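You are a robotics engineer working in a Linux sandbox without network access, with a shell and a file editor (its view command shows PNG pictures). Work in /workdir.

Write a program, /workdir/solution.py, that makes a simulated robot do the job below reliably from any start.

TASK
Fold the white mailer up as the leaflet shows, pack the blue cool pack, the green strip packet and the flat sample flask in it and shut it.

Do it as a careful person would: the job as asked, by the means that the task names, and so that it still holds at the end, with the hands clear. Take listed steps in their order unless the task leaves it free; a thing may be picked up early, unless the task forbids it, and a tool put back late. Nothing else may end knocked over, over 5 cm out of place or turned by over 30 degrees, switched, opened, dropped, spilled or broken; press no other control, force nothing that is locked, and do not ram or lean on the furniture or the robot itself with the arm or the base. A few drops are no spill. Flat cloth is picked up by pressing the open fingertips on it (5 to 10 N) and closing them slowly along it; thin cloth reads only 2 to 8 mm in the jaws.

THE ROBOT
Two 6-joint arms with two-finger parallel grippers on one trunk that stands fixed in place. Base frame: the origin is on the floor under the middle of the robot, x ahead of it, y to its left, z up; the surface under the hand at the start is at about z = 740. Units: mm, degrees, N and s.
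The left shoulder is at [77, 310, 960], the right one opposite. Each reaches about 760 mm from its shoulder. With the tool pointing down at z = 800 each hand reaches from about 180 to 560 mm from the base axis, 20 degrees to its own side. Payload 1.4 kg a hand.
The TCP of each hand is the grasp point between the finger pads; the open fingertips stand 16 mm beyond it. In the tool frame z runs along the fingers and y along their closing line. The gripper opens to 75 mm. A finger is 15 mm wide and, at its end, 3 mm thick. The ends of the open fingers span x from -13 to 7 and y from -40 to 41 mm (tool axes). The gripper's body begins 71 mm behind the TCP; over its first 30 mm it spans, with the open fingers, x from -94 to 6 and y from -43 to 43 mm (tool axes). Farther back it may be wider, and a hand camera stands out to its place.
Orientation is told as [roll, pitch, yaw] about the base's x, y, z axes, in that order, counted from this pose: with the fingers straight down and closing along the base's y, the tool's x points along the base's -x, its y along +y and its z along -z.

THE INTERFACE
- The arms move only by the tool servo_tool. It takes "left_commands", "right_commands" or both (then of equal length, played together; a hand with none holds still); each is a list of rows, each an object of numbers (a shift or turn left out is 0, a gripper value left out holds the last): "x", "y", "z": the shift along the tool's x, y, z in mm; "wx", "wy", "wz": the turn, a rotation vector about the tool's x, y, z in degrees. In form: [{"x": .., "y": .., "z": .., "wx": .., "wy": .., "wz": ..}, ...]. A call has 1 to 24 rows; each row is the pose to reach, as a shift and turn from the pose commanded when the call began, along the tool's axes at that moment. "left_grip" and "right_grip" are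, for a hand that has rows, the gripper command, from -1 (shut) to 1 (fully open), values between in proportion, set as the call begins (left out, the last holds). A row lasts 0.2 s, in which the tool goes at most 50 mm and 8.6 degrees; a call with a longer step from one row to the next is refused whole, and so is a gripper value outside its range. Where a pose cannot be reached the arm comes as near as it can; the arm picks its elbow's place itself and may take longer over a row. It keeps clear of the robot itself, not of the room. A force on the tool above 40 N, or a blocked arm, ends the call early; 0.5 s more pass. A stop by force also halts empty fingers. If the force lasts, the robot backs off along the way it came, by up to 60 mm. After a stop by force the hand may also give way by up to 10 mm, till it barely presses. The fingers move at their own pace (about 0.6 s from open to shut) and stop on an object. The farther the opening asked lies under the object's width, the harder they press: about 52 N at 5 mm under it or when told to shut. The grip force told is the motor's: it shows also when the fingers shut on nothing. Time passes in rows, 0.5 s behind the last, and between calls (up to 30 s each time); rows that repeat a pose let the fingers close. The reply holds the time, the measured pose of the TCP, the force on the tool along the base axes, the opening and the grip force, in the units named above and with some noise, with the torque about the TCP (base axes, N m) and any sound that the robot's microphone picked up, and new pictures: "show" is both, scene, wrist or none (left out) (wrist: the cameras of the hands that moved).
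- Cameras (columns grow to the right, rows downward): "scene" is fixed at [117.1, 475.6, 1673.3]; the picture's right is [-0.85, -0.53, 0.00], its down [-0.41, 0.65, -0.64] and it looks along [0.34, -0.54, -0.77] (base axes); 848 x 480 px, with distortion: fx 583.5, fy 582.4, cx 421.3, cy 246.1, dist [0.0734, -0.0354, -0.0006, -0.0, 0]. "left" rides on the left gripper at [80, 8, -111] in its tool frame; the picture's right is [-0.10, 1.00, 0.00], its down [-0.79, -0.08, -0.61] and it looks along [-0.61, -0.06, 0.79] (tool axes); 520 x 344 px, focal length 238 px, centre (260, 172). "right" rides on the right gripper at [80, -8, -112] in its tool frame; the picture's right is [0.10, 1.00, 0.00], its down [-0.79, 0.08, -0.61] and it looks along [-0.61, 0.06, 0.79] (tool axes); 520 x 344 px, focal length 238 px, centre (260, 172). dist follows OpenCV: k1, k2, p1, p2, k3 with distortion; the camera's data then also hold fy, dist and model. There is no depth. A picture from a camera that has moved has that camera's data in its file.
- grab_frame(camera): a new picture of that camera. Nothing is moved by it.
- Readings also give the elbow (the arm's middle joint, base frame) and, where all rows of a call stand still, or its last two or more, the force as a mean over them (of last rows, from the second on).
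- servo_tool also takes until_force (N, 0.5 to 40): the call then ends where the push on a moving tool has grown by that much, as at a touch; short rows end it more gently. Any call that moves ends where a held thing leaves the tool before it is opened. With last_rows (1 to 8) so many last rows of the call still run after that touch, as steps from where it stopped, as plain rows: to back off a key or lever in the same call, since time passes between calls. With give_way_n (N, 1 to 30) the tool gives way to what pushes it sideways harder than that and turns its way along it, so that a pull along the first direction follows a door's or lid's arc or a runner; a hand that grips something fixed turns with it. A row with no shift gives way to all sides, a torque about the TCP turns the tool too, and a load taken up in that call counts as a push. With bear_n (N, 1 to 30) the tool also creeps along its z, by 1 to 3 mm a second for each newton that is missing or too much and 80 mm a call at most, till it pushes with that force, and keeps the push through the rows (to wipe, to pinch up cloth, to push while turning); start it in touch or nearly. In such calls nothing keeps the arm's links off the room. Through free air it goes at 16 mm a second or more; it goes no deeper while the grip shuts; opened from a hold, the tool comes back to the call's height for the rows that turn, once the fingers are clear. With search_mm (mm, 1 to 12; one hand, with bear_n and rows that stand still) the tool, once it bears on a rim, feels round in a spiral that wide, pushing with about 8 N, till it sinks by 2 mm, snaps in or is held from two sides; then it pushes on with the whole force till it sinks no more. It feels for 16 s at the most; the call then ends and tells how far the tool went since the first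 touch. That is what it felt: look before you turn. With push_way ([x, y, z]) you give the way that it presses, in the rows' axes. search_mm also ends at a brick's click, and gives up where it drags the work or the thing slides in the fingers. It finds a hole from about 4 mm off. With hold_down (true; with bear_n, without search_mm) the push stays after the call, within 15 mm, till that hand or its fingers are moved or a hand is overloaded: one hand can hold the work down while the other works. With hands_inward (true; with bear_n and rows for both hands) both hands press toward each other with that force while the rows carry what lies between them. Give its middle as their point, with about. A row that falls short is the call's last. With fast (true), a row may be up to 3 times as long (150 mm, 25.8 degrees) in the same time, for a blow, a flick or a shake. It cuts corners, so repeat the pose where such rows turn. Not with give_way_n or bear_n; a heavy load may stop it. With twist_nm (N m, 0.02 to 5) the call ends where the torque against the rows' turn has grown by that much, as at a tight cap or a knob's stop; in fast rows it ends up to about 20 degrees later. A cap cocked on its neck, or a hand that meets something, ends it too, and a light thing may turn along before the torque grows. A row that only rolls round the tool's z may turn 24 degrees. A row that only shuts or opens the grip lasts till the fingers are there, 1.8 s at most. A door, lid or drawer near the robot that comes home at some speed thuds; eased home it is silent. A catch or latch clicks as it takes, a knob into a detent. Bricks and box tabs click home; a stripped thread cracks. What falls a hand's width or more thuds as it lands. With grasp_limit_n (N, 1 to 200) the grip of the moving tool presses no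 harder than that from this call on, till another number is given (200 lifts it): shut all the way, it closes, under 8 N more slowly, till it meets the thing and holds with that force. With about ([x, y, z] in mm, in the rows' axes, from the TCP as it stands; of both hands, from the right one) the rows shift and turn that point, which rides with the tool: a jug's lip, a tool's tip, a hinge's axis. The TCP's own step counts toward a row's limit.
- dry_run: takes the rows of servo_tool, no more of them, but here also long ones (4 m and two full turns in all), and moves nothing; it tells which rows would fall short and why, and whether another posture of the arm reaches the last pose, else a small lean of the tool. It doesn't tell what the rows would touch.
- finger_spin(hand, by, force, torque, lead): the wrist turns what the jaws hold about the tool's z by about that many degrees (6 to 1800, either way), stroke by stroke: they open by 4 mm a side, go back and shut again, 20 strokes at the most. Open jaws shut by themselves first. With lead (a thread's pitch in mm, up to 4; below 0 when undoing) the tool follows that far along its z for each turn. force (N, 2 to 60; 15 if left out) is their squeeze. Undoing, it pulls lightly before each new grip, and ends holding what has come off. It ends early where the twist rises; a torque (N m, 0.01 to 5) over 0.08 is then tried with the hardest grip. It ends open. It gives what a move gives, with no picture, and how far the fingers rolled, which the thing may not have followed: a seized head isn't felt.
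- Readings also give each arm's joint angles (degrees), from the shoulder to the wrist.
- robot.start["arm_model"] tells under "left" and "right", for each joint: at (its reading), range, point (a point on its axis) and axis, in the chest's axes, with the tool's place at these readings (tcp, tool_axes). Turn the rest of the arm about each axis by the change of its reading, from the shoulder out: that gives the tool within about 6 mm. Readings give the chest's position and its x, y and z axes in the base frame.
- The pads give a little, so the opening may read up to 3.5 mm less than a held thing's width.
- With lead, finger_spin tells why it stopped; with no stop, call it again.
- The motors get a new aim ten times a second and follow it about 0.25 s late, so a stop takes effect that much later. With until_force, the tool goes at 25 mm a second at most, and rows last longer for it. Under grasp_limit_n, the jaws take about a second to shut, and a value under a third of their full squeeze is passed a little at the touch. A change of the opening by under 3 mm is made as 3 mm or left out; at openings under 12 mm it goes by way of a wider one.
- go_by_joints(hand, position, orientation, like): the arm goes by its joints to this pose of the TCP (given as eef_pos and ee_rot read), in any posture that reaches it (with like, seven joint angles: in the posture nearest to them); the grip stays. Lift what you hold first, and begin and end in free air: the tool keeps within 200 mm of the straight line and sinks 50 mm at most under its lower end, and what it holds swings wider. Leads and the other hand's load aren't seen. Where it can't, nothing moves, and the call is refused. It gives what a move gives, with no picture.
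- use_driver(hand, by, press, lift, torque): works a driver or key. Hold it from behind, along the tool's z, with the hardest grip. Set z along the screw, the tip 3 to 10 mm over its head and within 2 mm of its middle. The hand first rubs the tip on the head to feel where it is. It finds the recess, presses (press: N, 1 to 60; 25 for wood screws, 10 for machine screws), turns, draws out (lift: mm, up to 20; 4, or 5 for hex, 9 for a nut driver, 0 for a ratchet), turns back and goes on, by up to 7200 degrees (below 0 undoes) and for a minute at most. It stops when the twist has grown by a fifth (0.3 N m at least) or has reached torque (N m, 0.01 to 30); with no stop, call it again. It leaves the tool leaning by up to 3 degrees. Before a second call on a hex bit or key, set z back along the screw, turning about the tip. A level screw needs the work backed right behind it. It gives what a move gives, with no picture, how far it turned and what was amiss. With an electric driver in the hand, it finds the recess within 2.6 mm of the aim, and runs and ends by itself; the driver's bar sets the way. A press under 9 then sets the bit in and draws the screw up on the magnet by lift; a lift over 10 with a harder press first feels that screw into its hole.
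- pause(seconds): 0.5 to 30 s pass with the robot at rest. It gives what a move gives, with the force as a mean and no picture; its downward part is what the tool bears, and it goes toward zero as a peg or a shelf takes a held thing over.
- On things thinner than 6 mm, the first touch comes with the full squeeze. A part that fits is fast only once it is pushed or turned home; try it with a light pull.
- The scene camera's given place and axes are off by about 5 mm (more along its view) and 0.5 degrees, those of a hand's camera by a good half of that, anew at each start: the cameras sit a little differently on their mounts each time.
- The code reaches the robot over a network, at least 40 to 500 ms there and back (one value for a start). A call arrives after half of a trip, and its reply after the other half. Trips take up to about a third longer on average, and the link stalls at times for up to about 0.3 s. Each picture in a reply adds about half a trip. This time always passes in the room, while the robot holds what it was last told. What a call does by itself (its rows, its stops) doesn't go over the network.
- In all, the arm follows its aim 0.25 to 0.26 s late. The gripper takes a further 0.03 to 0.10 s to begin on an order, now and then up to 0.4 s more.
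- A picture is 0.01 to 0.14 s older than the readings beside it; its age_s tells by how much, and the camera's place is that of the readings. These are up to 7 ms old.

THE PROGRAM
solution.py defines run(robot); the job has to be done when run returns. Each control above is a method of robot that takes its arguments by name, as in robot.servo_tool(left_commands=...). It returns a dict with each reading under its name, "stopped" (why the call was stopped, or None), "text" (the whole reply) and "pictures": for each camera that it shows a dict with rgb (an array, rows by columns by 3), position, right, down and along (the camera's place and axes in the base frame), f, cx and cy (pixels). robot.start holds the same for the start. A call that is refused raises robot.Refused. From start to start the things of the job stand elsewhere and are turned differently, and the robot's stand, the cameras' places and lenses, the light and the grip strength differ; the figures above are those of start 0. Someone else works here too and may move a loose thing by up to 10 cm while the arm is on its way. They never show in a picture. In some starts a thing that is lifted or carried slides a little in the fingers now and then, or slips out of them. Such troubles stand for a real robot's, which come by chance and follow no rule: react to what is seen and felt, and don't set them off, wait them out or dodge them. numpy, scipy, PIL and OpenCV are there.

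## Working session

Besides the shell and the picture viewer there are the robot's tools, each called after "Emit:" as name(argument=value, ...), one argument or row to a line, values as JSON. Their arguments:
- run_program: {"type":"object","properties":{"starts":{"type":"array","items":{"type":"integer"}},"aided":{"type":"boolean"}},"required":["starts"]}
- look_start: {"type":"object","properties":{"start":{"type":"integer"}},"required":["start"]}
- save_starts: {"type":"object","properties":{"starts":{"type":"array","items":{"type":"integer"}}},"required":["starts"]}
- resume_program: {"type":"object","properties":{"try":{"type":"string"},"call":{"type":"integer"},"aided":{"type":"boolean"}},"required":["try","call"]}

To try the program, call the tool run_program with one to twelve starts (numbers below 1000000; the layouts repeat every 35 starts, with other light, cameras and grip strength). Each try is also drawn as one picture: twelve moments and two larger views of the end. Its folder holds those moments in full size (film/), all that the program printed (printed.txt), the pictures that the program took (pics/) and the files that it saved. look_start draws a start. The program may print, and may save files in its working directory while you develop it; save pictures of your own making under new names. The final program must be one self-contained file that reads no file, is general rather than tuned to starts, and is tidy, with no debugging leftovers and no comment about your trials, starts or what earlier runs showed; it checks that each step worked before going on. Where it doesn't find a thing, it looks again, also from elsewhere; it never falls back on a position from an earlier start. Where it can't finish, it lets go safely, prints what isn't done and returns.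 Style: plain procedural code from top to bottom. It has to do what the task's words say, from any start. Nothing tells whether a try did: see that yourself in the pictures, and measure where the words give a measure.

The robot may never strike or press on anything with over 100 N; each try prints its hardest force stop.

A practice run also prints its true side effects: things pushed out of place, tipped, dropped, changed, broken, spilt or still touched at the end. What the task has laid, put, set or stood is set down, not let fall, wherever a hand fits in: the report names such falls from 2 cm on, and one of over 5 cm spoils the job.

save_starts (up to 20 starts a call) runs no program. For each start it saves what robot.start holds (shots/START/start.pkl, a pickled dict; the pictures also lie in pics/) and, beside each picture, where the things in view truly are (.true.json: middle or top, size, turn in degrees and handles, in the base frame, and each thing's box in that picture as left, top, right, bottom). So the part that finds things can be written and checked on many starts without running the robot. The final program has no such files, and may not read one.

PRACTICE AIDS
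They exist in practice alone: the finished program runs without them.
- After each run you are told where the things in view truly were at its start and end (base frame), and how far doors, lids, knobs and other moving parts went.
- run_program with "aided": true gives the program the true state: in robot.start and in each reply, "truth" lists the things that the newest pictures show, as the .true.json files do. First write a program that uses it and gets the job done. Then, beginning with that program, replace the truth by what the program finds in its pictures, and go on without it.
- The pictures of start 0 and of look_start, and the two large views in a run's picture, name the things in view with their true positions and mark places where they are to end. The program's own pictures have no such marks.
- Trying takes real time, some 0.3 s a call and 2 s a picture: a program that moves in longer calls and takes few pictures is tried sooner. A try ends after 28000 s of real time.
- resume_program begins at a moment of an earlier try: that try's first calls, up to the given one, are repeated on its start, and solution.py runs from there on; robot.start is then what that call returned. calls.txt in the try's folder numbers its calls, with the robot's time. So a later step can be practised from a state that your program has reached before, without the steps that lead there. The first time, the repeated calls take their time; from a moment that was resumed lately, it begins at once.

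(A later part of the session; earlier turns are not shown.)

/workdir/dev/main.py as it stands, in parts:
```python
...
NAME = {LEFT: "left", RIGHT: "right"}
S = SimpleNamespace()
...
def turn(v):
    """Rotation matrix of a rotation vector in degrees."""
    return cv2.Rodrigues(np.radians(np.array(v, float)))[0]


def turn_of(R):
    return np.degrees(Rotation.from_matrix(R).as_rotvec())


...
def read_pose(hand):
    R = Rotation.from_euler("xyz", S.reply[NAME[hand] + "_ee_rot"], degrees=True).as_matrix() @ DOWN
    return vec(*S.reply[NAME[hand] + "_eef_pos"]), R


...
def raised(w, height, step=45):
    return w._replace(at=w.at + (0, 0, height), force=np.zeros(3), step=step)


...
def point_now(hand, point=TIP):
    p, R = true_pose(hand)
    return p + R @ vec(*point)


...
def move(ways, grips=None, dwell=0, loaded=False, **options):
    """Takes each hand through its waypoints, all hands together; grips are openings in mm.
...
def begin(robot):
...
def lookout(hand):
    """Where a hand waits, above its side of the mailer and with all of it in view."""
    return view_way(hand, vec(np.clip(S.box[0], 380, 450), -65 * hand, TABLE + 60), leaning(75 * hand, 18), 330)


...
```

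Emit:
run_program(
  starts=[102,96,85,100,43,47],
  aided=true,
)

```text
start 102: the program ran to its end; ended at 424 s after 304 calls; force stops 0; side effects: kit box lid is still touched; kit box flap is still touched; picture: runs/071_start102/film.png
truly, at the start (base frame, mm): white mailer middle [366.0, -64.0, 741.0], turned -49.0 degrees; blue cool pack middle [511.0, 259.0, 748.0], turned 53.0 degrees; white mailer inside top [369.0, -61.0, 743.0], turned -49.0 degrees; green strip packet middle [377.0, 331.0, 748.0], turned 178.0 degrees; flat sample flask middle [344.0, -275.0, 750.0], turned -24.0 degrees; white mailer right front ear middle [382.0, -208.0, 741.0], turned to -0.0 degrees (shut 90.0, open 0.0); white mailer front wall middle [302.0, -120.0, 741.0], turned to 0.0 degrees (shut 90.0, open 0.0); white mailer left lid wing middle [420.0, 131.0, 741.0], turned to 0.0 degrees (shut 90.0, open 0.0); white mailer left back ear middle [350.0, 81.0, 741.0], turned to 0.0 degrees (shut 90.0, open 0.0); white mailer right outer wall middle [452.0, -161.0, 741.0], turned to -0.0 degrees (shut 90.0, open 0.0); white mailer right wall top middle [475.0, -187.0, 741.0], turned to 0.0 degrees (shut 90.0, open 0.0); white mailer left wall top middle [257.0, 60.0, 741.0], turned to -0.0 degrees (shut 90.0, open 0.0); white mailer left inner wall middle [234.0, 85.0, 741.0], turned to 0.0 degrees (shut 90.0, open 0.0); white mailer right inner wall middle [498.0, -213.0, 741.0], turned to 0.0 degrees (shut 90.0, open 0.0); white mailer left outer wall middle [280.0, 34.0, 741.0], turned to -0.0 degrees (shut 90.0, open 0.0); white mailer right back ear middle [508.0, -97.0, 741.0], turned to 0.0 degrees (shut 90.0, open 0.0)
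truly, at the end (base frame, mm): white mailer middle [393.0, -8.0, 742.0], turned -90.0 degrees; blue cool pack middle [480.0, 400.0, 748.0], turned -2.0 degrees; white mailer inside top [397.0, -8.0, 743.0], turned -90.0 degrees; green strip packet middle [361.0, 402.0, 748.0], turned -180.0 degrees; flat sample flask middle [420.0, -424.0, 750.0], turned -2.0 degrees; white mailer left lid wing middle [449.0, 102.0, 857.0], turned to -0.6 degrees (shut 90.0, open 0.0); white mailer tuck flap middle [452.0, -8.0, 937.0], turned to -0.3 degrees (shut 90.0, open 0.0); white mailer lid middle [449.0, -8.0, 857.0], turned to -2.7 degrees (shut 90.0, open 0.0); white mailer left wall top middle [392.0, 87.0, 805.0], turned to 84.7 degrees (shut 90.0, open 0.0); white mailer left back ear middle [422.0, 87.0, 772.0], turned to 89.5 degrees (shut 90.0, open 0.0); white mailer left inner wall middle [392.0, 83.0, 774.0], turned to 94.6 degrees (shut 90.0, open 0.0); white mailer back wall middle [447.0, -8.0, 773.0], turned to 90.2 degrees (shut 90.0, open 0.0); white mailer left outer wall middle [392.0, 90.0, 773.0], turned to 89.6 degrees (shut 90.0, open 0.0); white mailer left front ear middle [362.0, 87.0, 772.0], turned to 89.5 degrees (shut 90.0, open 0.0); white mailer right lid wing middle [449.0, -118.0, 857.0], turned to 0.2 degrees (shut 90.0, open 0.0); white mailer front wall middle [338.0, -9.0, 773.0], turned to 89.4 degrees (shut 90.0, open 0.0)
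truly, parts that move: white mailer right front ear turns from 90 (shut) to 0 (open) degrees: -0 at the start, -20 to 172 on the way, 89.5 at the end; white mailer front wall turns from 90 (shut) to 0 (open) degrees: 0 at the start, 0 to 145.2 on the way, 89.4 at the end; white mailer left lid wing turns from 90 (shut) to 0 (open) degrees: 0 at the start, -0.6 to 0 on the way, -0.6 at the end; white mailer left back ear turns from 90 (shut) to 0 (open) degrees: 0 at the start, -9.4 to 168.8 on the way, 89.5 at the end; white mailer right outer wall turns from 90 (shut) to 0 (open) degrees: -0 at the start, -0 to 90.4 on the way, 89.6 at the end; white mailer right wall top turns from 90 (shut) to 0 (open) degrees: 0 at the start, -0.1 to 98 on the way, 84.7 at the end; white mailer left wall top turns from 90 (shut) to 0 (open) degrees: -0 at the start, -0 to 97.6 on the way, 84.7 at the end; white mailer left inner wall turns from 90 (shut) to 0 (open) degrees: 0 at the start, 0 to 110.4 on the way, 94.6 at the end

start 96: the program ran to its end; ended at 735 s after 457 calls; force stops 0; side effects: none; picture: runs/071_start96/film.png
truly, at the start (base frame, mm): white mailer middle [311.0, -5.0, 741.0], turned 144.0 degrees; blue cool pack middle [285.0, 477.0, 748.0], turned 79.0 degrees; white mailer inside top [309.0, -8.0, 743.0], turned 144.0 degrees; green strip packet middle [481.0, 416.0, 748.0], turned -172.0 degrees; flat sample flask middle [396.0, -304.0, 750.0], turned -10.0 degrees; white mailer right front ear middle [265.0, 133.0, 741.0], turned to -0.0 degrees (shut 90.0, open 0.0); white mailer back wall middle [261.0, -74.0, 741.0], turned to -0.0 degrees (shut 90.0, open 0.0); white mailer lid middle [212.0, -142.0, 741.0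], turned to -0.0 degrees (shut 90.0, open 0.0); white mailer right back ear middle [166.0, -3.0, 741.0], turned to 0.0 degrees (shut 90.0, open 0.0); white mailer left back ear middle [358.0, -143.0, 741.0], turned to 0.0 degrees (shut 90.0, open 0.0); white mailer front wall middle [362.0, 64.0, 741.0], turned to 0.0 degrees (shut 90.0, open 0.0); white mailer right outer wall middle [206.0, 71.0, 741.0], turned to -0.0 degrees (shut 90.0, open 0.0); white mailer right wall top middle [178.0, 92.0, 741.0], turned to -0.0 degrees (shut 90.0, open 0.0); white mailer right inner wall middle [150.0, 112.0, 741.0], turned to -0.0 degrees (shut 90.0, open 0.0); white mailer left outer wall middle [416.0, -82.0, 741.0], turned to -0.0 degrees (shut 90.0, open 0.0); white mailer left lid wing middle [301.0, -207.0, 741.0], turned to 0.0 degrees (shut 90.0, open 0.0)
truly, at the end (base frame, mm): white mailer middle [427.0, 50.0, 742.0], turned -40.0 degrees; blue cool pack middle [350.0, 407.0, 748.0], turned 0.0 degrees; white mailer inside top [429.0, 53.0, 743.0], turned -40.0 degrees; green strip packet middle [472.0, 409.0, 748.0], turned -180.0 degrees; flat sample flask middle [437.0, -410.0, 750.0], turned -1.0 degrees; white mailer left back ear middle [391.0, 191.0, 742.0], turned to 0.0 degrees (shut 90.0, open 0.0); white mailer left outer wall middle [328.0, 134.0, 742.0], turned to 0.0 degrees (shut 90.0, open 0.0); white mailer back wall middle [482.0, 115.0, 742.0], turned to -0.0 degrees (shut 90.0, open 0.0); white mailer left lid wing middle [453.0, 250.0, 742.0], turned to 0.0 degrees (shut 90.0, open 0.0); white mailer left wall top middle [301.0, 157.0, 742.0], turned to -0.0 degrees (shut 90.0, open 0.0); white mailer right front ear middle [462.0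, -91.0, 742.0], turned to 0.3 degrees (shut 90.0, open 0.0); white mailer lid middle [537.0, 179.0, 742.0], turned to -0.0 degrees (shut 90.0, open 0.0); white mailer left inner wall middle [275.0, 179.0, 742.0], turned to 0.0 degrees (shut 90.0, open 0.0); white mailer front wall middle [371.0, -15.0, 742.0], turned to 0.0 degrees (shut 90.0, open 0.0); white mailer left front ear middle [282.0, 63.0, 742.0], turned to 0.2 degrees (shut 90.0, open 0.0); white mailer right outer wall middle [526.0, -35.0, 742.0], turned to 0.0 degrees (shut 90.0, open 0.0)
truly, parts that move: white mailer right front ear turns from 90 (shut) to 0 (open) degrees: -0 at the start, -0 to 0.3 on the way, 0.3 at the end; white mailer back wall turns from 90 (shut) to 0 (open) degrees: -0 at the start, -0.1 to -0 on the way, -0 at the end; white mailer lid turns from 90 (shut) to 0 (open) degrees: -0 at the start, -0 to -0 on the way, -0 at the end; white mailer right back ear turns from 90 (shut) to 0 (open) degrees: 0 at the start, 0 to 0.1 on the way, 0.1 at the end; white mailer left back ear turns from 90 (shut) to 0 (open) degrees: 0 at the start, 0 to 0.1 on the way, 0 at the end; white mailer front wall turns from 90 (shut) to 0 (open) degrees: 0 at the start, 0 to 0.1 on the way, 0 at the end; white mailer right outer wall turns from 90 (shut) to 0 (open) degrees: -0 at the start, -0 to 0.2 on the way, 0 at the end; white mailer right wall top turns from 90 (shut) to 0 (open) degrees: -0 at the start, -0.2 to -0 on the way, 0 at the end
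Could not slide the blank into place: row 3 is out of reach
While withdrawing the left hand: row 1 is out of reach
While withdrawing the left hand: row 1 is out of reach
Could not raise the front wall: the front wall's edge does not come up
Could not raise the front wall: the front wall's edge does not come up
Could not raise the front wall: the front wall's edge does not come up
Could not raise the front wall: the front wall's edge does not come up

start 85: the program ran to its end; ended at 429 s after 334 calls; force stops 1, the hardest at 40 N; side effects: kit box lid is still touched; kit box flap is still touched; picture: runs/071_start85/film.png
truly, at the start (base frame, mm): white mailer middle [356.0, 65.0, 741.0], turned -171.0 degrees; blue cool pack middle [279.0, 321.0, 748.0], turned -135.0 degrees; white mailer inside top [356.0, 62.0, 743.0], turned -171.0 degrees; green strip packet middle [458.0, 334.0, 748.0], turned 86.0 degrees; flat sample flask middle [443.0, -327.0, 750.0], turned -47.0 degrees; white mailer right back ear middle [252.0, -37.0, 741.0], turned to 0.0 degrees (shut 90.0, open 0.0); white mailer right lid wing middle [274.0, -120.0, 741.0], turned to 0.0 degrees (shut 90.0, open 0.0); white mailer right outer wall middle [227.0, 45.0, 741.0], turned to -0.0 degrees (shut 90.0, open 0.0); white mailer back wall middle [369.0, -19.0, 741.0], turned to -0.0 degrees (shut 90.0, open 0.0); white mailer right wall top middle [193.0, 39.0, 741.0], turned to -0.0 degrees (shut 90.0, open 0.0); white mailer lid middle [383.0, -102.0, 741.0], turned to -0.0 degrees (shut 90.0, open 0.0); white mailer right inner wall middle [159.0, 34.0, 741.0], turned to -0.0 degrees (shut 90.0, open 0.0); white mailer front wall middle [342.0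, 150.0, 741.0], turned to 0.0 degrees (shut 90.0, open 0.0); white mailer right front ear middle [225.0, 130.0, 741.0], turned to -0.0 degrees (shut 90.0, open 0.0); white mailer tuck flap middle [395.0, -181.0, 741.0], turned to -0.0 degrees (shut 90.0, open 0.0); white mailer left front ear middle [459.0, 167.0, 741.0], turned to -0.0 degrees (shut 90.0, open 0.0)
truly, at the end (base frame, mm): white mailer middle [408.0, 1.0, 742.0], turned -90.0 degrees; blue cool pack middle [356.0, 408.0, 748.0], turned 179.0 degrees; white mailer inside top [412.0, 1.0, 743.0], turned -90.0 degrees; green strip packet middle [468.0, 410.0, 748.0], turned -1.0 degrees; flat sample flask middle [429.0, -407.0, 750.0], turned -1.0 degrees; white mailer left lid wing middle [464.0, 111.0, 857.0], turned to -0.3 degrees (shut 90.0, open 0.0); white mailer lid middle [463.0, 1.0, 857.0], turned to -1.9 degrees (shut 90.0, open 0.0); white mailer tuck flap middle [465.0, 1.0, 937.0], turned to -0.3 degrees (shut 90.0, open 0.0); white mailer left wall top middle [408.0, 96.0, 805.0], turned to 84.7 degrees (shut 90.0, open 0.0); white mailer left inner wall middle [408.0, 92.0, 774.0], turned to 94.6 degrees (shut 90.0, open 0.0); white mailer back wall middle [462.0, 1.0, 773.0], turned to 90.4 degrees (shut 90.0, open 0.0); white mailer left outer wall middle [408.0, 100.0, 773.0], turned to 89.6 degrees (shut 90.0, open 0.0); white mailer left front ear middle [378.0, 96.0, 772.0], turned to 89.5 degrees (shut 90.0, open 0.0); white mailer right lid wing middle [462.0, -109.0, 857.0], turned to 0.1 degrees (shut 90.0, open 0.0); white mailer front wall middle [354.0, 1.0, 773.0], turned to 89.4 degrees (shut 90.0, open 0.0); white mailer right wall top middle [407.0, -94.0, 805.0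], turned to 84.7 degrees (shut 90.0, open 0.0)
truly, parts that move: white mailer right back ear turns from 90 (shut) to 0 (open) degrees: 0 at the start, -1.1 to 172 on the way, 89.6 at the end; white mailer right lid wing turns from 90 (shut) to 0 (open) degrees: 0 at the start, 0 to 0.1 on the way, 0.1 at the end; white mailer right outer wall turns from 90 (shut) to 0 (open) degrees: -0 at the start, -0 to 90.5 on the way, 89.6 at the end; white mailer back wall turns from 90 (shut) to 0 (open) degrees: -0 at the start, -0.2 to 139.9 on the way, 90.4 at the end; white mailer right wall top turns from 90 (shut) to 0 (open) degrees: -0 at the start, -0.1 to 98.9 on the way, 84.7 at the end; white mailer lid turns from 90 (shut) to 0 (open) degrees: -0 at the start, -5 to 12.4 on the way, -1.9 at the end; white mailer right inner wall turns from 90 (shut) to 0 (open) degrees: -0 at the start, -0 to 99.4 on the way, 94.6 at the end; white mailer front wall turns from 90 (shut) to 0 (open) degrees: 0 at the start, 0 to 145.7 on the way, 89.4 at the end
Could not lay the strip packet aside: stopped in row 5 (left hand): the force on the tool passed its limit at 40 N (the readings are from after the stop); the commanded pose is now the measured one

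start 100: the program ran to its end; ended at 469 s after 340 calls; force stops 0; side effects: kit box lid is still touched; kit box flap is still touched; picture: runs/071_start100/film.png
truly, at the start (base frame, mm): white mailer middle [442.0, -31.0, 741.0], turned -125.0 degrees; blue cool pack middle [461.0, 384.0, 748.0], turned 124.0 degrees; white mailer inside top [445.0, -33.0, 743.0], turned -125.0 degrees; green strip packet middle [673.0, 236.0, 748.0], turned -112.0 degrees; flat sample flask middle [520.0, -358.0, 750.0], turned -56.0 degrees; white mailer right front ear middle [305.0, -81.0, 741.0], turned to -0.0 degrees (shut 90.0, open 0.0); white mailer right outer wall middle [368.0, -138.0, 741.0], turned to -0.0 degrees (shut 90.0, open 0.0); white mailer right wall top middle [348.0, -167.0, 741.0], turned to 0.0 degrees (shut 90.0, open 0.0); white mailer right inner wall middle [328.0, -195.0, 741.0], turned to 0.0 degrees (shut 90.0, open 0.0); white mailer front wall middle [372.0, 17.0, 741.0], turned to 0.0 degrees (shut 90.0, open 0.0); white mailer right back ear middle [443.0, -177.0, 741.0], turned to 0.0 degrees (shut 90.0, open 0.0); white mailer back wall middle [512.0, -80.0, 741.0], turned to -0.0 degrees (shut 90.0, open 0.0); white mailer left front ear middle [440.0, 114.0, 741.0], turned to -0.0 degrees (shut 90.0, open 0.0); white mailer right lid wing middle [518.0, -218.0, 741.0], turned to 0.0 degrees (shut 90.0, open 0.0); white mailer left outer wall middle [516.0, 76.0, 741.0], turned to -0.0 degrees (shut 90.0, open 0.0); white mailer lid middle [581.0, -128.0, 741.0], turned to -0.0 degrees (shut 90.0, open 0.0)
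truly, at the end (base frame, mm): white mailer middle [395.0, 1.0, 742.0], turned -89.0 degrees; blue cool pack middle [427.0, 409.0, 748.0], turned 178.0 degrees; white mailer inside top [399.0, 1.0, 743.0], turned -89.0 degrees; green strip packet middle [545.0, 411.0, 748.0], turned 180.0 degrees; flat sample flask middle [426.0, -416.0, 750.0], turned -1.0 degrees; white mailer left lid wing middle [450.0, 111.0, 857.0], turned to -1.4 degrees (shut 90.0, open 0.0); white mailer tuck flap middle [454.0, 1.0, 937.0], turned to -0.3 degrees (shut 90.0, open 0.0); white mailer lid middle [450.0, 1.0, 857.0], turned to -2.6 degrees (shut 90.0, open 0.0); white mailer left wall top middle [394.0, 96.0, 805.0], turned to 81.6 degrees (shut 90.0, open 0.0); white mailer left inner wall middle [394.0, 92.0, 775.0], turned to 97.7 degrees (shut 90.0, open 0.0); white mailer back wall middle [449.0, 1.0, 773.0], turned to 90.4 degrees (shut 90.0, open 0.0); white mailer left outer wall middle [394.0, 99.0, 773.0], turned to 89.6 degrees (shut 90.0, open 0.0); white mailer left front ear middle [363.0, 95.0, 772.0], turned to 89.5 degrees (shut 90.0, open 0.0); white mailer right lid wing middle [452.0, -109.0, 857.0], turned to 0.3 degrees (shut 90.0, open 0.0); white mailer front wall middle [341.0, 0.0, 773.0], turned to 89.4 degrees (shut 90.0, open 0.0); white mailer right wall top middle [396.0, -95.0, 805.0], turned to 84.9 degrees (shut 90.0, open 0.0)
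truly, parts that move: white mailer right front ear turns from 90 (shut) to 0 (open) degrees: -0 at the start, -20 to 172 on the way, 89.5 at the end; white mailer right outer wall turns from 90 (shut) to 0 (open) degrees: -0 at the start, -0.1 to 90.4 on the way, 89.6 at the end; white mailer right wall top turns from 90 (shut) to 0 (open) degrees: 0 at the start, -0.1 to 97.9 on the way, 84.9 at the end; white mailer right inner wall turns from 90 (shut) to 0 (open) degrees: 0 at the start, 0 to 112 on the way, 94.6 at the end; white mailer front wall turns from 90 (shut) to 0 (open) degrees: 0 at the start, 0 to 145.1 on the way, 89.4 at the end; white mailer right back ear turns from 90 (shut) to 0 (open) degrees: 0 at the start, -1 to 172 on the way, 89.7 at the end; white mailer back wall turns from 90 (shut) to 0 (open) degrees: -0 at the start, -0.2 to 140.5 on the way, 90.4 at the end; white mailer left front ear turns from 90 (shut) to 0 (open) degrees: -0 at the start, -20 to 172 on the way, 89.5 at the end

start 43: the program ran to its end; ended at 416 s after 313 calls; force stops 0; side effects: kit box lid is still touched; kit box flap is still touched; picture: runs/071_start43/film.png
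truly, at the start (base frame, mm): white mailer middle [343.0, 58.0, 741.0], turned -116.0 degrees; blue cool pack middle [480.0, 454.0, 748.0], turned -20.0 degrees; white mailer inside top [346.0, 56.0, 743.0], turned -116.0 degrees; green strip packet middle [303.0, 295.0, 748.0], turned -115.0 degrees; flat sample flask middle [331.0, -315.0, 750.0], turned -95.0 degrees; white mailer right outer wall middle [285.0, -59.0, 741.0], turned to -0.0 degrees (shut 90.0, open 0.0); white mailer left front ear middle [320.0, 202.0, 741.0], turned to -0.0 degrees (shut 90.0, open 0.0); white mailer right wall top middle [270.0, -90.0, 741.0], turned to 0.0 degrees (shut 90.0, open 0.0); white mailer right front ear middle [215.0, -11.0, 741.0], turned to -0.0 degrees (shut 90.0, open 0.0); white mailer right inner wall middle [254.0, -121.0, 741.0], turned to 0.0 degrees (shut 90.0, open 0.0); white mailer left outer wall middle [400.0, 174.0, 741.0], turned to -0.0 degrees (shut 90.0, open 0.0); white mailer left wall top middle [416.0, 206.0, 741.0], turned to 0.0 degrees (shut 90.0, open 0.0); white mailer right back ear middle [365.0, -86.0, 741.0], turned to 0.0 degrees (shut 90.0, open 0.0); white mailer left inner wall middle [431.0, 236.0, 741.0], turned to 0.0 degrees (shut 90.0, open 0.0); white mailer front wall middle [266.0, 96.0, 741.0], turned to 0.0 degrees (shut 90.0, open 0.0); white mailer back wall middle [419.0, 20.0, 741.0], turned to -0.0 degrees (shut 90.0, open 0.0)
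truly, at the end (base frame, mm): white mailer middle [406.0, 7.0, 742.0], turned -88.0 degrees; blue cool pack middle [414.0, 414.0, 748.0], turned 2.0 degrees; white mailer inside top [410.0, 7.0, 743.0], turned -88.0 degrees; green strip packet middle [529.0, 421.0, 748.0], turned -178.0 degrees; flat sample flask middle [420.0, -402.0, 750.0], turned -179.0 degrees; white mailer left lid wing middle [458.0, 119.0, 857.0], turned to -0.9 degrees (shut 90.0, open 0.0); white mailer tuck flap middle [463.0, 8.0, 937.0], turned to -0.1 degrees (shut 90.0, open 0.0); white mailer lid middle [461.0, 8.0, 857.0], turned to -2.0 degrees (shut 90.0, open 0.0); white mailer left wall top middle [403.0, 102.0, 805.0], turned to 83.6 degrees (shut 90.0, open 0.0); white mailer left inner wall middle [403.0, 98.0, 774.0], turned to 95.7 degrees (shut 90.0, open 0.0); white mailer back wall middle [460.0, 8.0, 773.0], turned to 90.4 degrees (shut 90.0, open 0.0); white mailer left outer wall middle [403.0, 105.0, 773.0], turned to 89.6 degrees (shut 90.0, open 0.0); white mailer right lid wing middle [464.0, -102.0, 857.0], turned to 0.1 degrees (shut 90.0, open 0.0); white mailer front wall middle [352.0, 5.0, 773.0], turned to 89.4 degrees (shut 90.0, open 0.0); white mailer right wall top middle [408.0, -88.0, 805.0], turned to 84.9 degrees (shut 90.0, open 0.0); white mailer right back ear middle [438.0, -87.0, 771.0], turned to 89.5 degrees (shut 90.0, open 0.0)
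truly, parts that move: white mailer right outer wall turns from 90 (shut) to 0 (open) degrees: -0 at the start, -0 to 90.5 on the way, 89.6 at the end; white mailer left front ear turns from 90 (shut) to 0 (open) degrees: -0 at the start, -21.6 to 172 on the way, 89.5 at the end; white mailer right wall top turns from 90 (shut) to 0 (open) degrees: 0 at the start, -0.3 to 98.1 on the way, 84.9 at the end; white mailer right front ear turns from 90 (shut) to 0 (open) degrees: -0 at the start, -21.6 to 172 on the way, 89.5 at the end; white mailer right inner wall turns from 90 (shut) to 0 (open) degrees: 0 at the start, 0 to 110.3 on the way, 94.5 at the end; white mailer left outer wall turns from 90 (shut) to 0 (open) degrees: -0 at the start, -0 to 91.1 on the way, 89.6 at the end; white mailer left wall top turns from 90 (shut) to 0 (open) degrees: 0 at the start, -0.1 to 96.5 on the way, 83.6 at the end; white mailer right back ear turns from 90 (shut) to 0 (open) degrees: 0 at the start, -1.1 to 172 on the way, 89.5 at the end

start 47: the program ran to its end; ended at 515 s after 301 calls; force stops 0; side effects: kit box lid is still touched; kit box flap is still touched; picture: runs/071_start47/film.png
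truly, at the start (base frame, mm): white mailer middle [353.0, -3.0, 741.0], turned -74.0 degrees; blue cool pack middle [326.0, 355.0, 748.0], turned -172.0 degrees; white mailer inside top [357.0, -2.0, 743.0], turned -74.0 degrees; green strip packet middle [515.0, 226.0, 748.0], turned -27.0 degrees; flat sample flask middle [291.0, -235.0, 750.0], turned -113.0 degrees; white mailer right front ear middle [305.0, -140.0, 741.0], turned to -0.0 degrees (shut 90.0, open 0.0); white mailer left inner wall middle [298.0, 189.0, 741.0], turned to 0.0 degrees (shut 90.0, open 0.0); white mailer left wall top middle [308.0, 156.0, 741.0], turned to 0.0 degrees (shut 90.0, open 0.0); white mailer right outer wall middle [389.0, -128.0, 741.0], turned to -0.0 degrees (shut 90.0, open 0.0); white mailer front wall middle [271.0, -26.0, 741.0], turned to 0.0 degrees (shut 90.0, open 0.0); white mailer right wall top middle [398.0, -161.0, 741.0], turned to 0.0 degrees (shut 90.0, open 0.0); white mailer left outer wall middle [317.0, 122.0, 741.0], turned to -0.0 degrees (shut 90.0, open 0.0); white mailer left back ear middle [401.0, 134.0, 741.0], turned to 0.0 degrees (shut 90.0, open 0.0); white mailer right inner wall middle [408.0, -194.0, 741.0], turned to 0.0 degrees (shut 90.0, open 0.0); white mailer right back ear middle [467.0, -94.0, 741.0], turned to 0.0 degrees (shut 90.0, open 0.0); white mailer left front ear middle [240.0, 88.0, 741.0], turned to -0.0 degrees (shut 90.0, open 0.0)
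truly, at the end (base frame, mm): white mailer middle [400.0, -11.0, 742.0], turned -91.0 degrees; blue cool pack middle [433.0, 403.0, 748.0], turned 178.0 degrees; white mailer inside top [404.0, -11.0, 743.0], turned -91.0 degrees; green strip packet middle [545.0, 404.0, 748.0], turned -1.0 degrees; flat sample flask middle [405.0, -419.0, 750.0], turned 178.0 degrees; white mailer left lid wing middle [456.0, 98.0, 857.0], turned to 0.1 degrees (shut 90.0, open 0.0); white mailer tuck flap middle [455.0, -12.0, 937.0], turned to -0.1 degrees (shut 90.0, open 0.0); white mailer lid middle [454.0, -12.0, 857.0], turned to -0.9 degrees (shut 90.0, open 0.0); white mailer left wall top middle [402.0, 84.0, 805.0], turned to 84.8 degrees (shut 90.0, open 0.0); white mailer left inner wall middle [402.0, 81.0, 774.0], turned to 94.6 degrees (shut 90.0, open 0.0); white mailer back wall middle [454.0, -12.0, 773.0], turned to 90.5 degrees (shut 90.0, open 0.0); white mailer left outer wall middle [402.0, 88.0, 773.0], turned to 89.6 degrees (shut 90.0, open 0.0); white mailer right lid wing middle [452.0, -122.0, 857.0], turned to 0.1 degrees (shut 90.0, open 0.0); white mailer front wall middle [346.0, -10.0, 773.0], turned to 89.4 degrees (shut 90.0, open 0.0); white mailer right wall top middle [398.0, -106.0, 805.0], turned to 85.2 degrees (shut 90.0, open 0.0); white mailer right back ear middle [428.0, -107.0, 771.0], turned to 89.5 degrees (shut 90.0, open 0.0)
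truly, parts that move: white mailer right front ear turns from 90 (shut) to 0 (open) degrees: -0 at the start, -20.9 to 172 on the way, 89.5 at the end; white mailer left inner wall turns from 90 (shut) to 0 (open) degrees: 0 at the start, 0 to 110.3 on the way, 94.6 at the end; white mailer left wall top turns from 90 (shut) to 0 (open) degrees: 0 at the start, 0 to 95.3 on the way, 84.8 at the end; white mailer right outer wall turns from 90 (shut) to 0 (open) degrees: -0 at the start, -0 to 90.5 on the way, 89.6 at the end; white mailer front wall turns from 90 (shut) to 0 (open) degrees: 0 at the start, 0 to 145.5 on the way, 89.4 at the end; white mailer right wall top turns from 90 (shut) to 0 (open) degrees: 0 at the start, -0.1 to 98 on the way, 85.2 at the end; white mailer left outer wall turns from 90 (shut) to 0 (open) degrees: -0 at the start, -0 to 91.2 on the way, 89.6 at the end; white mailer left back ear turns from 90 (shut) to 0 (open) degrees: 0 at the start, -8.6 to 172 on the way, 89.5 at the end
```

```bash
cd /workdir/dev; n=$(grep -n "FAILED" ../runs/071_start96/log.txt | head -1 | cut -d: -f1); sed -n "$((n-8)),$((n+42))p" ../runs/071_start96/log.txt | cut -c1-340
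```

```text
[59 70s] R aim[-324  264    5] tip[-323  266    5] f[0 0 0] w51 ft1 | box 311 -5 144  flask@[ 437 -410  750   -1    0]
[60 72s] R aim[-166  268  190] tip[-166  267  191] f[0 0 0] w51 ft1 | box 311 -5 144 
[60 72s] STEP 4 lay the flask aside ok real 73s box 311 -5 144 
[61 74s] L aim[  58 -143  231] tip[  58 -143  229] f[0 0 0] w75 ft2 R aim[-110   85  232] tip[-111   84  232] f[0 0 0] w75 ft2 | box 311 -5 144 
[63 74s] FIT L 0.98 116 dbox [-2  2  0] err [0 1 0] dtcp [0 0 0]
[63 74s] FIT R 0.98 97 dbox [-1 -2  0] err [0 0 0] dtcp [-1  1  0]
[64 76s] L aim[  84 -104    3] tip[  85 -103    2] f[  0   0 -10] w0 ft10 R aim[-24 120   3] tip[-22 122   3] f[  0   0 -10] w0 ft12 | box 311 -5 144 
[65 78s] L aim[ 75 -98   3] tip[  81 -109    2] f[ -5   5 -11] w0 ft8 R aim[-63 109   3] tip[ 48 136   3] f[-33  -4 -34] w0 ft10 | box 338 -9 147  left hand out of reach, approached as far as the arm can: row 3 (row 3: the arm would meet the other arm; short by 3.0 mm and 1.0 degrees) right hand out of reach, approached as far as the arm 
[65 78s] FAILED <run_path>.Failed: row 3 is out of reach box 338 -9 147 
[67 80s] L aim[  81 -109    2] tip[  69 -113    4] f[2 1 0] w35 ft8 | box 339 -10 148  left hand out of reach, approached as far as the arm can: row 1 (row 1: the arm would meet the other arm; short by 23.0 mm and 5.0 degrees)
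[68 81s] L aim[  85 -109   92] tip[  69 -114    4] f[12  1 44] w35 ft7 | box 339 -10 148  left hand out of reach, approached as far as the arm can: row 1 (row 1: the arm would meet the other arm; short by 51.0 mm and 4.0 degrees)
[69 83s] L aim[  59 -136  231] tip[  52 -144  217] f[2 1 5] w35 ft1 | box 340 -10 148 
[70 84s] R aim[ 47 136   3] tip[ 39 135   4] f[1 0 0] w35 ft3 | box 337 -8 148 
[71 85s] R aim[ 48 136  93] tip[ 47 138  89] f[1 0 2] w35 ft1 | box 337 -8 148 
[72 87s] R aim[ -1 140 232] tip[  3 139 229] f[0 1 1] w35 ft2 | box 337 -8 148 
[73 88s] L aim[  59 -136  231] tip[  52 -143  218] f[2 1 4] w75 ft1 R aim[ -1 140 232] tip[  3 138 229] f[0 1 1] w75 ft1 | box 337 -8 148 
[75 88s] FIT L 0.97 137 dbox [-46  -6 -21] err [-1  1 -1] dtcp [0 0 0]
[75 88s] FIT R 0.97 118 dbox [ 0 -1  0] err [-1  0  0] dtcp [0 0 0]
[76 91s] L aim[  24 -104    3] tip[  8 -92   1] f[ 2 -2 -9] w0 ft15 R aim[-28 192   3] tip[-26 192   2] f[  0   0 -10] w0 ft18 | box 337 -8 148 
[77 94s] L aim[ 29 -96   3] tip[ 25 -64   3] f[ 2  1 -9] w0 ft10 R aim[-88 181   3] tip[-70 184   1] f[ -8  -2 -11] w0 ft16 | box 374 -24 180 
[78 95s] L aim[ 29 -96  53] tip[ 27 -83  44] f[ 0 -2  4] w0 ft1 R aim[-88 181  53] tip[-88 181  49] f[0 0 1] w0 ft1 | box 375 -24 -180 
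[79 97s] L aim[  13 -148  231] tip[   1 -154  217] f[2 0 5] w75 ft1 R aim[ 43 133 232] tip[ 47 129 229] f[0 1 1] w75 ft2 | box 375 -24 -180 
[81 97s] FIT L 0.95 209 dbox [-14 -22  -7] err [0 0 0] dtcp [0 0 0]
[81 97s] FIT R 0.95 144 dbox [0 0 0] err [-1  0  0] dtcp [0 0 0]
[82 100s] L aim[-48 -92   3] tip[-54 -74   1] f[ 1 -3 -9] w0 ft13 R aim[100 196   3] tip[101 193   2] f[ 0  1 -9] w0 ft16 | box 375 -24 -180 
[83 103s] L aim[ -36 -100    3] tip[-31 -73   2] f[ 4 -6 -9] w0 ft14 R aim[ 44 214   3] tip[ 56 203   1] f[ -7   3 -11] w0 ft13 | box 382 -17 -150 
[84 104s] L aim[ -36 -100   53] tip[-32 -88  44] f[-1 -2  3] w0 ft1 R aim[ 44 214  53] tip[ 42 211  51] f[0 0 0] w0 ft1 | box 382 -16 -150 
[85 106s] L aim[ -71 -135  231] tip[ -81 -135  217] f[ 2 -1  5] w75 ft2 R aim[105  86 232] tip[107  80 227] f[0 1 2] w75 ft1 | box 382 -16 -150 
[87 106s] FIT L 0.96 227 dbox [-15 -10  -9] err [1 0 0] dtcp [0 0 0]
[87 106s] FIT R 0.96 140 dbox [-1 -1  0] err [ 0 -1  0] dtcp [0 0 0]
[88 109s] L aim[-84 -76   3] tip[-81 -57   1] f[-1 -3 -9] w0 ft14 R aim[128 176   3] tip[127 174   1] f[ 0  0 -9] w0 ft13 | box 382 -16 -150 
[89 112s] L aim[ -64 -108    3] tip[-51 -89   2] f[ 2 -6 -9] w0 ft16 R aim[ 86 186   3] tip[ 83 177   3] f[ -5   3 -11] w0 ft15 | box 369 -9 -112 
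[90 114s] L aim[ -64 -108   53] tip[-55 -98  46] f[-1 -1  3] w0 ft1 R aim[ 86 186  53] tip[ 82 181  50] f[1 0 0] w0 ft1 | box 368 -9 -112 
[91 116s] L aim[-128  -81  231] tip[-136  -76  215] f[ 1 -2  5] w75 ft2 R aim[136  22 232] tip[133  17 228] f[1 1 1] w75 ft2 | box 368 -9 -112 
[93 116s] FIT L 0.97 177 dbox [-27  -4  -2] err [ 1  1 -1] dtcp [0 0 0]
[93 116s] FIT R 0.97 167 dbox [ 1 -1  0] err [1 0 0] dtcp [0 0 0]
[94 119s] L aim[-216   36    3] tip[-203   51    1] f[-2 -2 -8] w0 ft18 R aim[188 -36   3] tip[188 -37   2] f[  0   0 -10] w0 ft14 | box 368 -9 -112 
[95 122s] L aim[-221  -13    3] tip[-175   32    0] f[ -5 -10  -6] w0 ft20 R aim[189   8   3] tip[193  10   2] f[ -1   5 -10] w0 ft12 | box 399 -19 -75 
[96 123s] L aim[-221  -13   53] tip[-209   -9   36] f[-2 -1 10] w0 ft0 R aim[189   8  53] tip[191   6  50] f[0 0 1] w0 ft2 | box 396 -17 -75 
[97 125s] L aim[-148   13  231] tip[-151   20  216] f[-1 -2  5] w75 ft2 R aim[123 -66 232] tip[117 -70 228] f[1 0 1] w75 ft1 | box 396 -17 -75 
[99 125s] FIT L 0.97 179 dbox [ 12 -13  -2] err [0 1 0] dtcp [0 0 0]
[99 125s] FIT R 0.97 175 dbox [ 1 -1  0] err [1 1 0] dtcp [0 0 0]
[100 128s] L aim[-200   36    3] tip[-181   42    1] f[-3  0 -9] w0 ft20 R aim[204 -36   3] tip[201 -35   1] f[  0   0 -10] w0 ft13 | box 396 -17 -75 
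[101 130s] L aim[-202    9    3] tip[-163   10    3] f[-4 -6 -8] w0 ft16 R aim[208   1   3] tip[204   9   4] f[  1   4 -10] w0 ft13 | box 413 -23 -39 
[102 132s] L aim[-202    9   53] tip[-192    7   42] f[-2  0  6] w0 ft1 R aim[208   1  53] tip[202   4  50] f[ 1 -1  0] w0 ft2 | box 413 -23 -39 
[103 134s] L aim[-115   96  231] tip[-112  106  217] f[-1 -2  4] w75 ft2 R aim[  63 -123  232] tip[  58 -121  231] f[1 0 0] w75 ft1 | box 413 -23 -39 
[105 134s] FIT L 0.97 161 dbox [  1 -19  -1] err [-2  1  0] dtcp [0 0 0]
[105 134s] FIT R 0.97 198 dbox [2 0 0] err [0 1 0] dtcp [0 0 0]
[106 137s] L aim[-56 256   3] tip[-40 247   1] f[-2  1 -8] w0 ft19 R aim[204 -36   3] tip[201 -34   2] f[  0   0 -10] w0 ft11 | box 413 -23 -39 
[107 138s] L aim[-56 256   3] tip[-33 249   0] f[-6  6 -8] w0 ft19 R aim[204 -36   3] tip[206 -31   3] f[ -5   3 -10] w0 ft12 | box 412 -11 -40 
[108 139s] L aim[-56 256  53] tip[-45 248  23] f[-4  0  9] w0 ft1 R aim[204 -36  53] tip[202 -34  52] f[0 0 0] w0 ft1 | box 412 -11 -40 
```

```bash
cd /workdir/dev; n=$(grep -n "FAILED" ../runs/071_start85/log.txt | head -1 | cut -d: -f1); sed -n "$((n-6)),$((n+3))p" ../runs/071_start85/log.txt | cut -c1-300; grep -h "out of reach, appr" ../runs/06[79]*/log.txt ../runs/071*/log.txt | sed 's/.*\(left\|right\) hand out/\1 hand out/' | cut -c1-200
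```

```text
[45 42s] L aim[ -58 -340    5] tip[ -58 -341    5] f[0 0 0] w61 ft1 | box 356 65 -171 
[46 43s] L aim[  17 -262  190] tip[  15 -263  190] f[0 0 0] w61 ft1 | box 356 65 -171 
[46 43s] STEP 2 lay the cool pack aside ok real 45s box 356 65 -171 
[47 45s] L aim[-144 -237   88] tip[-146 -237   89] f[0 0 0] w75 ft2 | box 356 65 -171 
[48 45s] SPOT strip packet True 0.98 [454.6 339.4  86. ] true ([458.0, 334.0, 748.0], 86.0)
[49 47s] L aim[-149 -253    4] tip[-148 -250   18] f[-2  0 -5] w75 ft1 | box 356 65 -171  packet@[435 311 748  86   0] STOP stopped in row 5 (left hand): the force on the tool passed its limit at 40 N (th
[49 47s] FAILED <run_path>.Failed: stopped in row 5 (left hand): the force on the tool passed its limit at 40 N (the readings are from after the stop); the commanded pose is now the measured one box 356 65 -171 
[51 48s] L aim[-148 -250   18] tip[-147 -251   18] f[0 0 0] w75 ft3 | box 356 65 -171 
[52 50s] L aim[-143 -235  107] tip[-143 -236  105] f[0 0 1] w75 ft2 | box 356 65 -171 
[53 53s] L aim[-11 -74 233] tip[-11 -74 232] f[0 0 0] w75 ft1 | box 356 65 -171 
left hand out of reach, approached as far as the arm can: row 6 (row 6: the arm would meet the other arm; short by 9.0 mm and 2.0 degrees)
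left hand out of reach, approached as far as the arm can: row 1 (row 1: the arm would meet the other arm; short by 6.0 mm and 0.0 degrees)
left hand out of reach, approached as far as the arm can: row 1 (row 1: the arm would meet the other arm; short by 51.0 mm and 1.0 degrees)
left hand out of reach, approached as far as the arm can: row 1 (row 1: the arm can't take that pose from this posture; short by 0.0 mm and 5.0 degrees) pack@[ 584  372  748 -104    0]
right hand out of reach, approached as far as the arm can: row 3 (row 3: the arm would meet the other arm; short by 17.0 mm and 1.0 degrees)
left hand out of reach, approached as far as the arm can: row 1 (row 1: the arm would meet the other arm; short by 23.0 mm and 5.0 degrees)
left hand out of reach, approached as far as the arm can: row 1 (row 1: the arm would meet the other arm; short by 51.0 mm and 4.0 degrees)
```

```bash
cd /workdir/dev; cat sl.py; cat tr.py; cat > /tmp/probe.py <<'EOF'


def run(robot):
    begin(robot)
    np.set_printoptions(precision=2, suppress=True, linewidth=200)
    def err(h):
        (p, R), (r, A) = S.command[h], read_pose(h)
        return r - p, turn_of(R.T @ A)
    def tour():
        for w in (home, lookout, high_lookout, lookout):
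            move({h: [w(h)] for h in NAME}, dwell=1)
            print('   ', *[point_now(h) - S.aim[h].at for h in NAME])
    tour()
    for k in range(3):
        for h in NAME:
            S.command[h] = S.command[h][0] + (8, -5, 10), S.command[h][1] @ turn((2, 1, -2))
        move({h: [lookout(h)] for h in NAME}, dwell=1)
        t = S.reply['t']
        try:
            move({h: [raised(S.aim[h], 20), S.aim[h]] for h in list(NAME)[:1 + k % 2]}, until_force=.5)
            print('no stop')
        except Failed as e:
            print(e, S.reply['t'] - t)
        tour()
EOF
cat main.py /tmp/probe.py > ../solution.py
```

```text
# slide planning over random layouts: strokes needed and least gap between the hands
import numpy as np, main as M
S=M.S; rng=np.random.default_rng(1); S.folds={n:0 for n in M.PANELS if n!='base'}; N=[]; G=[]; fails=0
def gap(paths):
    c={h:np.array([(M.HAND_CORNERS-M.TIP)@M.easy(h,np.r_[p[:2],742]).T+np.r_[p[:2],742] for p in paths[h]]) for h in paths}
    return (c[-1][...,1].min(1)-c[1][...,1].max(1)).min()
for k in range(250):
    S.edge=rng.uniform(130,365); S.back=np.where(np.abs(M.MAP_Y)<230,S.edge+rng.uniform(460,500),1000); S.box=M.vec(S.edge+rng.uniform(150,190),rng.uniform(-95,95),rng.uniform(-180,180))
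    x=M.within_room(415,0,-32)[0]; goal=M.within_room(x,0,np.interp(x,(365,415),(-22,-40))); b0=S.box.copy()
    for n in range(14):
        if abs(M.wrap(goal[2]-S.box[2]))<4 and np.linalg.norm((goal-S.box)[:2])<13: break
        try: poses,paths=M.plan_stroke(goal)
        except M.Failed: fails+=1; print('fail',round(S.edge),b0.round(),S.box.round()); break
        G.append(gap(paths)); d=poses[-1]-poses[0]; S.box=poses[0]+M.vec(.85*d[0],.85*d[1],.75*M.wrap(d[2]))
    N.append(n)
print(np.bincount(N),fails,np.percentile(G,(0,1,3,10,25,50)).round())
c=[(353,93),(380,105)],[(256,-94),(370,-104)]; print(gap({-1:np.array(c[0])[:1],1:np.array(c[1])[:1]}),gap({-1:np.array(c[0])[1:],1:np.array(c[1])[1:]}))
# tracking error high above the table (base axes), per hand, between stops
import sys,glob,re,numpy as np
import main as M
for d in sorted(glob.glob(f'/workdir/runs/{sys.argv[1]}_*')):
    seg={'L':[[]],'R':[[]]}; kinds=[]
    for l in open(d+'/log.txt'):
        b=re.search(r'box (-?\d+) (-?\d+) (-?\d+)',l)
        if 'STOP' in l or 'FAILED' in l:
            if seg['L'][-1] or seg['R'][-1] or not kinds: kinds.append(''); [seg[h].append([]) for h in seg]
            kinds[-1]+='F' if 'FAILED' in l else 's'; continue
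        for h,a,t in re.findall(r'([LR]) aim\[([^\]]*)\] tip\[([^\]]*)\]',l):
            a,t=np.array(a.split(),float),np.array(t.split(),float)
            if a[2]>185 and abs(a[0])>100 and b: seg[h][-1].append(M.rz(int(b.group(3)))@(t-a))
    if kinds:
        print(d[-2:],kinds)
        for h in seg: print('   ',h,*[f'{np.median(s,0).round().astype(int)}x{len(s)}' if s else '-' for s in seg[h]])
```

Emit:
run_program(
  starts=[96],
  aided=true,
)

```text
start 96: the program ran to its end; ended at 35 s after 22 calls; force stops 0; side effects: none; picture: runs/072_start96/film.png
truly, at the start (base frame, mm): white mailer middle [311.0, -5.0, 741.0], turned 144.0 degrees; blue cool pack middle [285.0, 477.0, 748.0], turned 79.0 degrees; white mailer inside top [309.0, -8.0, 743.0], turned 144.0 degrees; green strip packet middle [481.0, 416.0, 748.0], turned -172.0 degrees; flat sample flask middle [396.0, -304.0, 750.0], turned -10.0 degrees; white mailer right front ear middle [265.0, 133.0, 741.0], turned to -0.0 degrees (shut 90.0, open 0.0); white mailer back wall middle [261.0, -74.0, 741.0], turned to -0.0 degrees (shut 90.0, open 0.0); white mailer lid middle [212.0, -142.0, 741.0], turned to -0.0 degrees (shut 90.0, open 0.0); white mailer right back ear middle [166.0, -3.0, 741.0], turned to 0.0 degrees (shut 90.0, open 0.0); white mailer left back ear middle [358.0, -143.0, 741.0], turned to 0.0 degrees (shut 90.0, open 0.0); white mailer front wall middle [362.0, 64.0, 741.0], turned to 0.0 degrees (shut 90.0, open 0.0); white mailer right outer wall middle [206.0, 71.0, 741.0], turned to -0.0 degrees (shut 90.0, open 0.0); white mailer right wall top middle [178.0, 92.0, 741.0], turned to -0.0 degrees (shut 90.0, open 0.0); white mailer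 right inner wall middle [150.0, 112.0, 741.0], turned to -0.0 degrees (shut 90.0, open 0.0); white mailer left outer wall middle [416.0, -82.0, 741.0], turned to -0.0 degrees (shut 90.0, open 0.0); white mailer left lid wing middle [301.0, -207.0, 741.0], turned to 0.0 degrees (shut 90.0, open 0.0)
truly, at the end (base frame, mm): white mailer middle [311.0, -5.0, 741.0], turned 144.0 degrees; blue cool pack middle [285.0, 477.0, 748.0], turned 79.0 degrees; white mailer inside top [309.0, -8.0, 743.0], turned 144.0 degrees; green strip packet middle [481.0, 416.0, 748.0], turned -172.0 degrees; flat sample flask middle [396.0, -304.0, 750.0], turned -10.0 degrees; white mailer left back ear middle [358.0, -143.0, 741.0], turned to 0.0 degrees (shut 90.0, open 0.0); white mailer left outer wall middle [416.0, -82.0, 741.0], turned to -0.0 degrees (shut 90.0, open 0.0); white mailer left wall top middle [445.0, -102.0, 741.0], turned to 0.0 degrees (shut 90.0, open 0.0); white mailer left inner wall middle [472.0, -122.0, 741.0], turned to 0.0 degrees (shut 90.0, open 0.0); white mailer front wall middle [362.0, 64.0, 741.0], turned to 0.0 degrees (shut 90.0, open 0.0); white mailer left lid wing middle [301.0, -207.0, 741.0], turned to 0.0 degrees (shut 90.0, open 0.0); white mailer right front ear middle [265.0, 133.0, 741.0], turned to -0.0 degrees (shut 90.0, open 0.0); white mailer back wall middle [261.0, -74.0, 741.0], turned to -0.0 degrees (shut 90.0, open 0.0); white mailer left front ear middle [457.0, -7.0, 741.0], turned to -0.0 degrees (shut 90.0, open 0.0); white mailer lid middle [212.0, -142.0, 741.0], turned to -0.0 degrees (shut 90.0, open 0.0); white mailer right outer wall middle [206.0, 71.0, 741.0], turned to -0.0 degrees (shut 90.0, open 0.0)
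truly, parts that move: white mailer right front ear turns from 90 (shut) to 0 (open) degrees: -0 at the start, -0 to -0 on the way, -0 at the end; white mailer back wall turns from 90 (shut) to 0 (open) degrees: -0 at the start, -0 to -0 on the way, -0 at the end; white mailer lid turns from 90 (shut) to 0 (open) degrees: -0 at the start, -0 to -0 on the way, -0 at the end; white mailer right back ear turns from 90 (shut) to 0 (open) degrees: 0 at the start, 0 to 0 on the way, 0 at the end; white mailer left back ear turns from 90 (shut) to 0 (open) degrees: 0 at the start, 0 to 0 on the way, 0 at the end; white mailer front wall turns from 90 (shut) to 0 (open) degrees: 0 at the start, 0 to 0 on the way, 0 at the end; white mailer right outer wall turns from 90 (shut) to 0 (open) degrees: -0 at the start, -0 to -0 on the way, -0 at the end; white mailer right wall top turns from 90 (shut) to 0 (open) degrees: -0 at the start, -0 to -0 on the way, -0 at the end
    [ 1.07  0.95 -0.9 ] [ 0.24 -1.99  0.2 ]
    [-1.5  -0.66 -0.74] [-1.05 -0.25 -0.38]
    [-0.32 -0.22 -0.9 ] [ 0.22 -0.79 -1.32]
    [-1.35  1.22  0.45] [ 0.38 -1.73 -0.39]
stopped in row 1 (left hand): the force on the tool changed by as much as was asked; the commanded pose now lies on the row's line, as far along as the tool got 1.0999999999999996
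    [ 1.58  1.72 -2.  ] [0.08 0.08 0.3 ]
    [-0.52  1.27  0.17] [-1.63 -0.11 -0.1 ]
    [ 0.94  0.92 -0.53] [-0.58  1.74  0.88]
    [ 0.41  3.08 -0.32] [-2.69 -0.59 -0.38]
stopped in row 1 (right hand): the force on the tool changed by as much as was asked; the commanded pose now lies on the row's line, as far along as the tool got 1.0
    [ 1.22  0.88 -1.2 ] [-1.79  1.37  0.2 ]
    [-2.24 -0.4   0.28] [-1.42  2.54 -1.09]
    [ 0.19  1.05 -0.29] [1.06 1.88 1.02]
    [-0.87  1.76  0.07] [-2.49  1.74  0.22]
stopped in row 1 (left hand): the force on the tool changed by as much as was asked; the commanded pose now lies on the row's line, as far along as the tool got 0.8000000000000007
    [ 2.21  0.61 -1.9 ] [-0.14 -1.02  0.6 ]
    [-1.6  -0.39  0.28] [-0.45  0.82 -1.08]
    [ 0.64 -0.2  -0.53] [ 0.94  1.54 -1.21]
    [0.11 1.22 0.89] [-0.28 -0.26  0.83]
```

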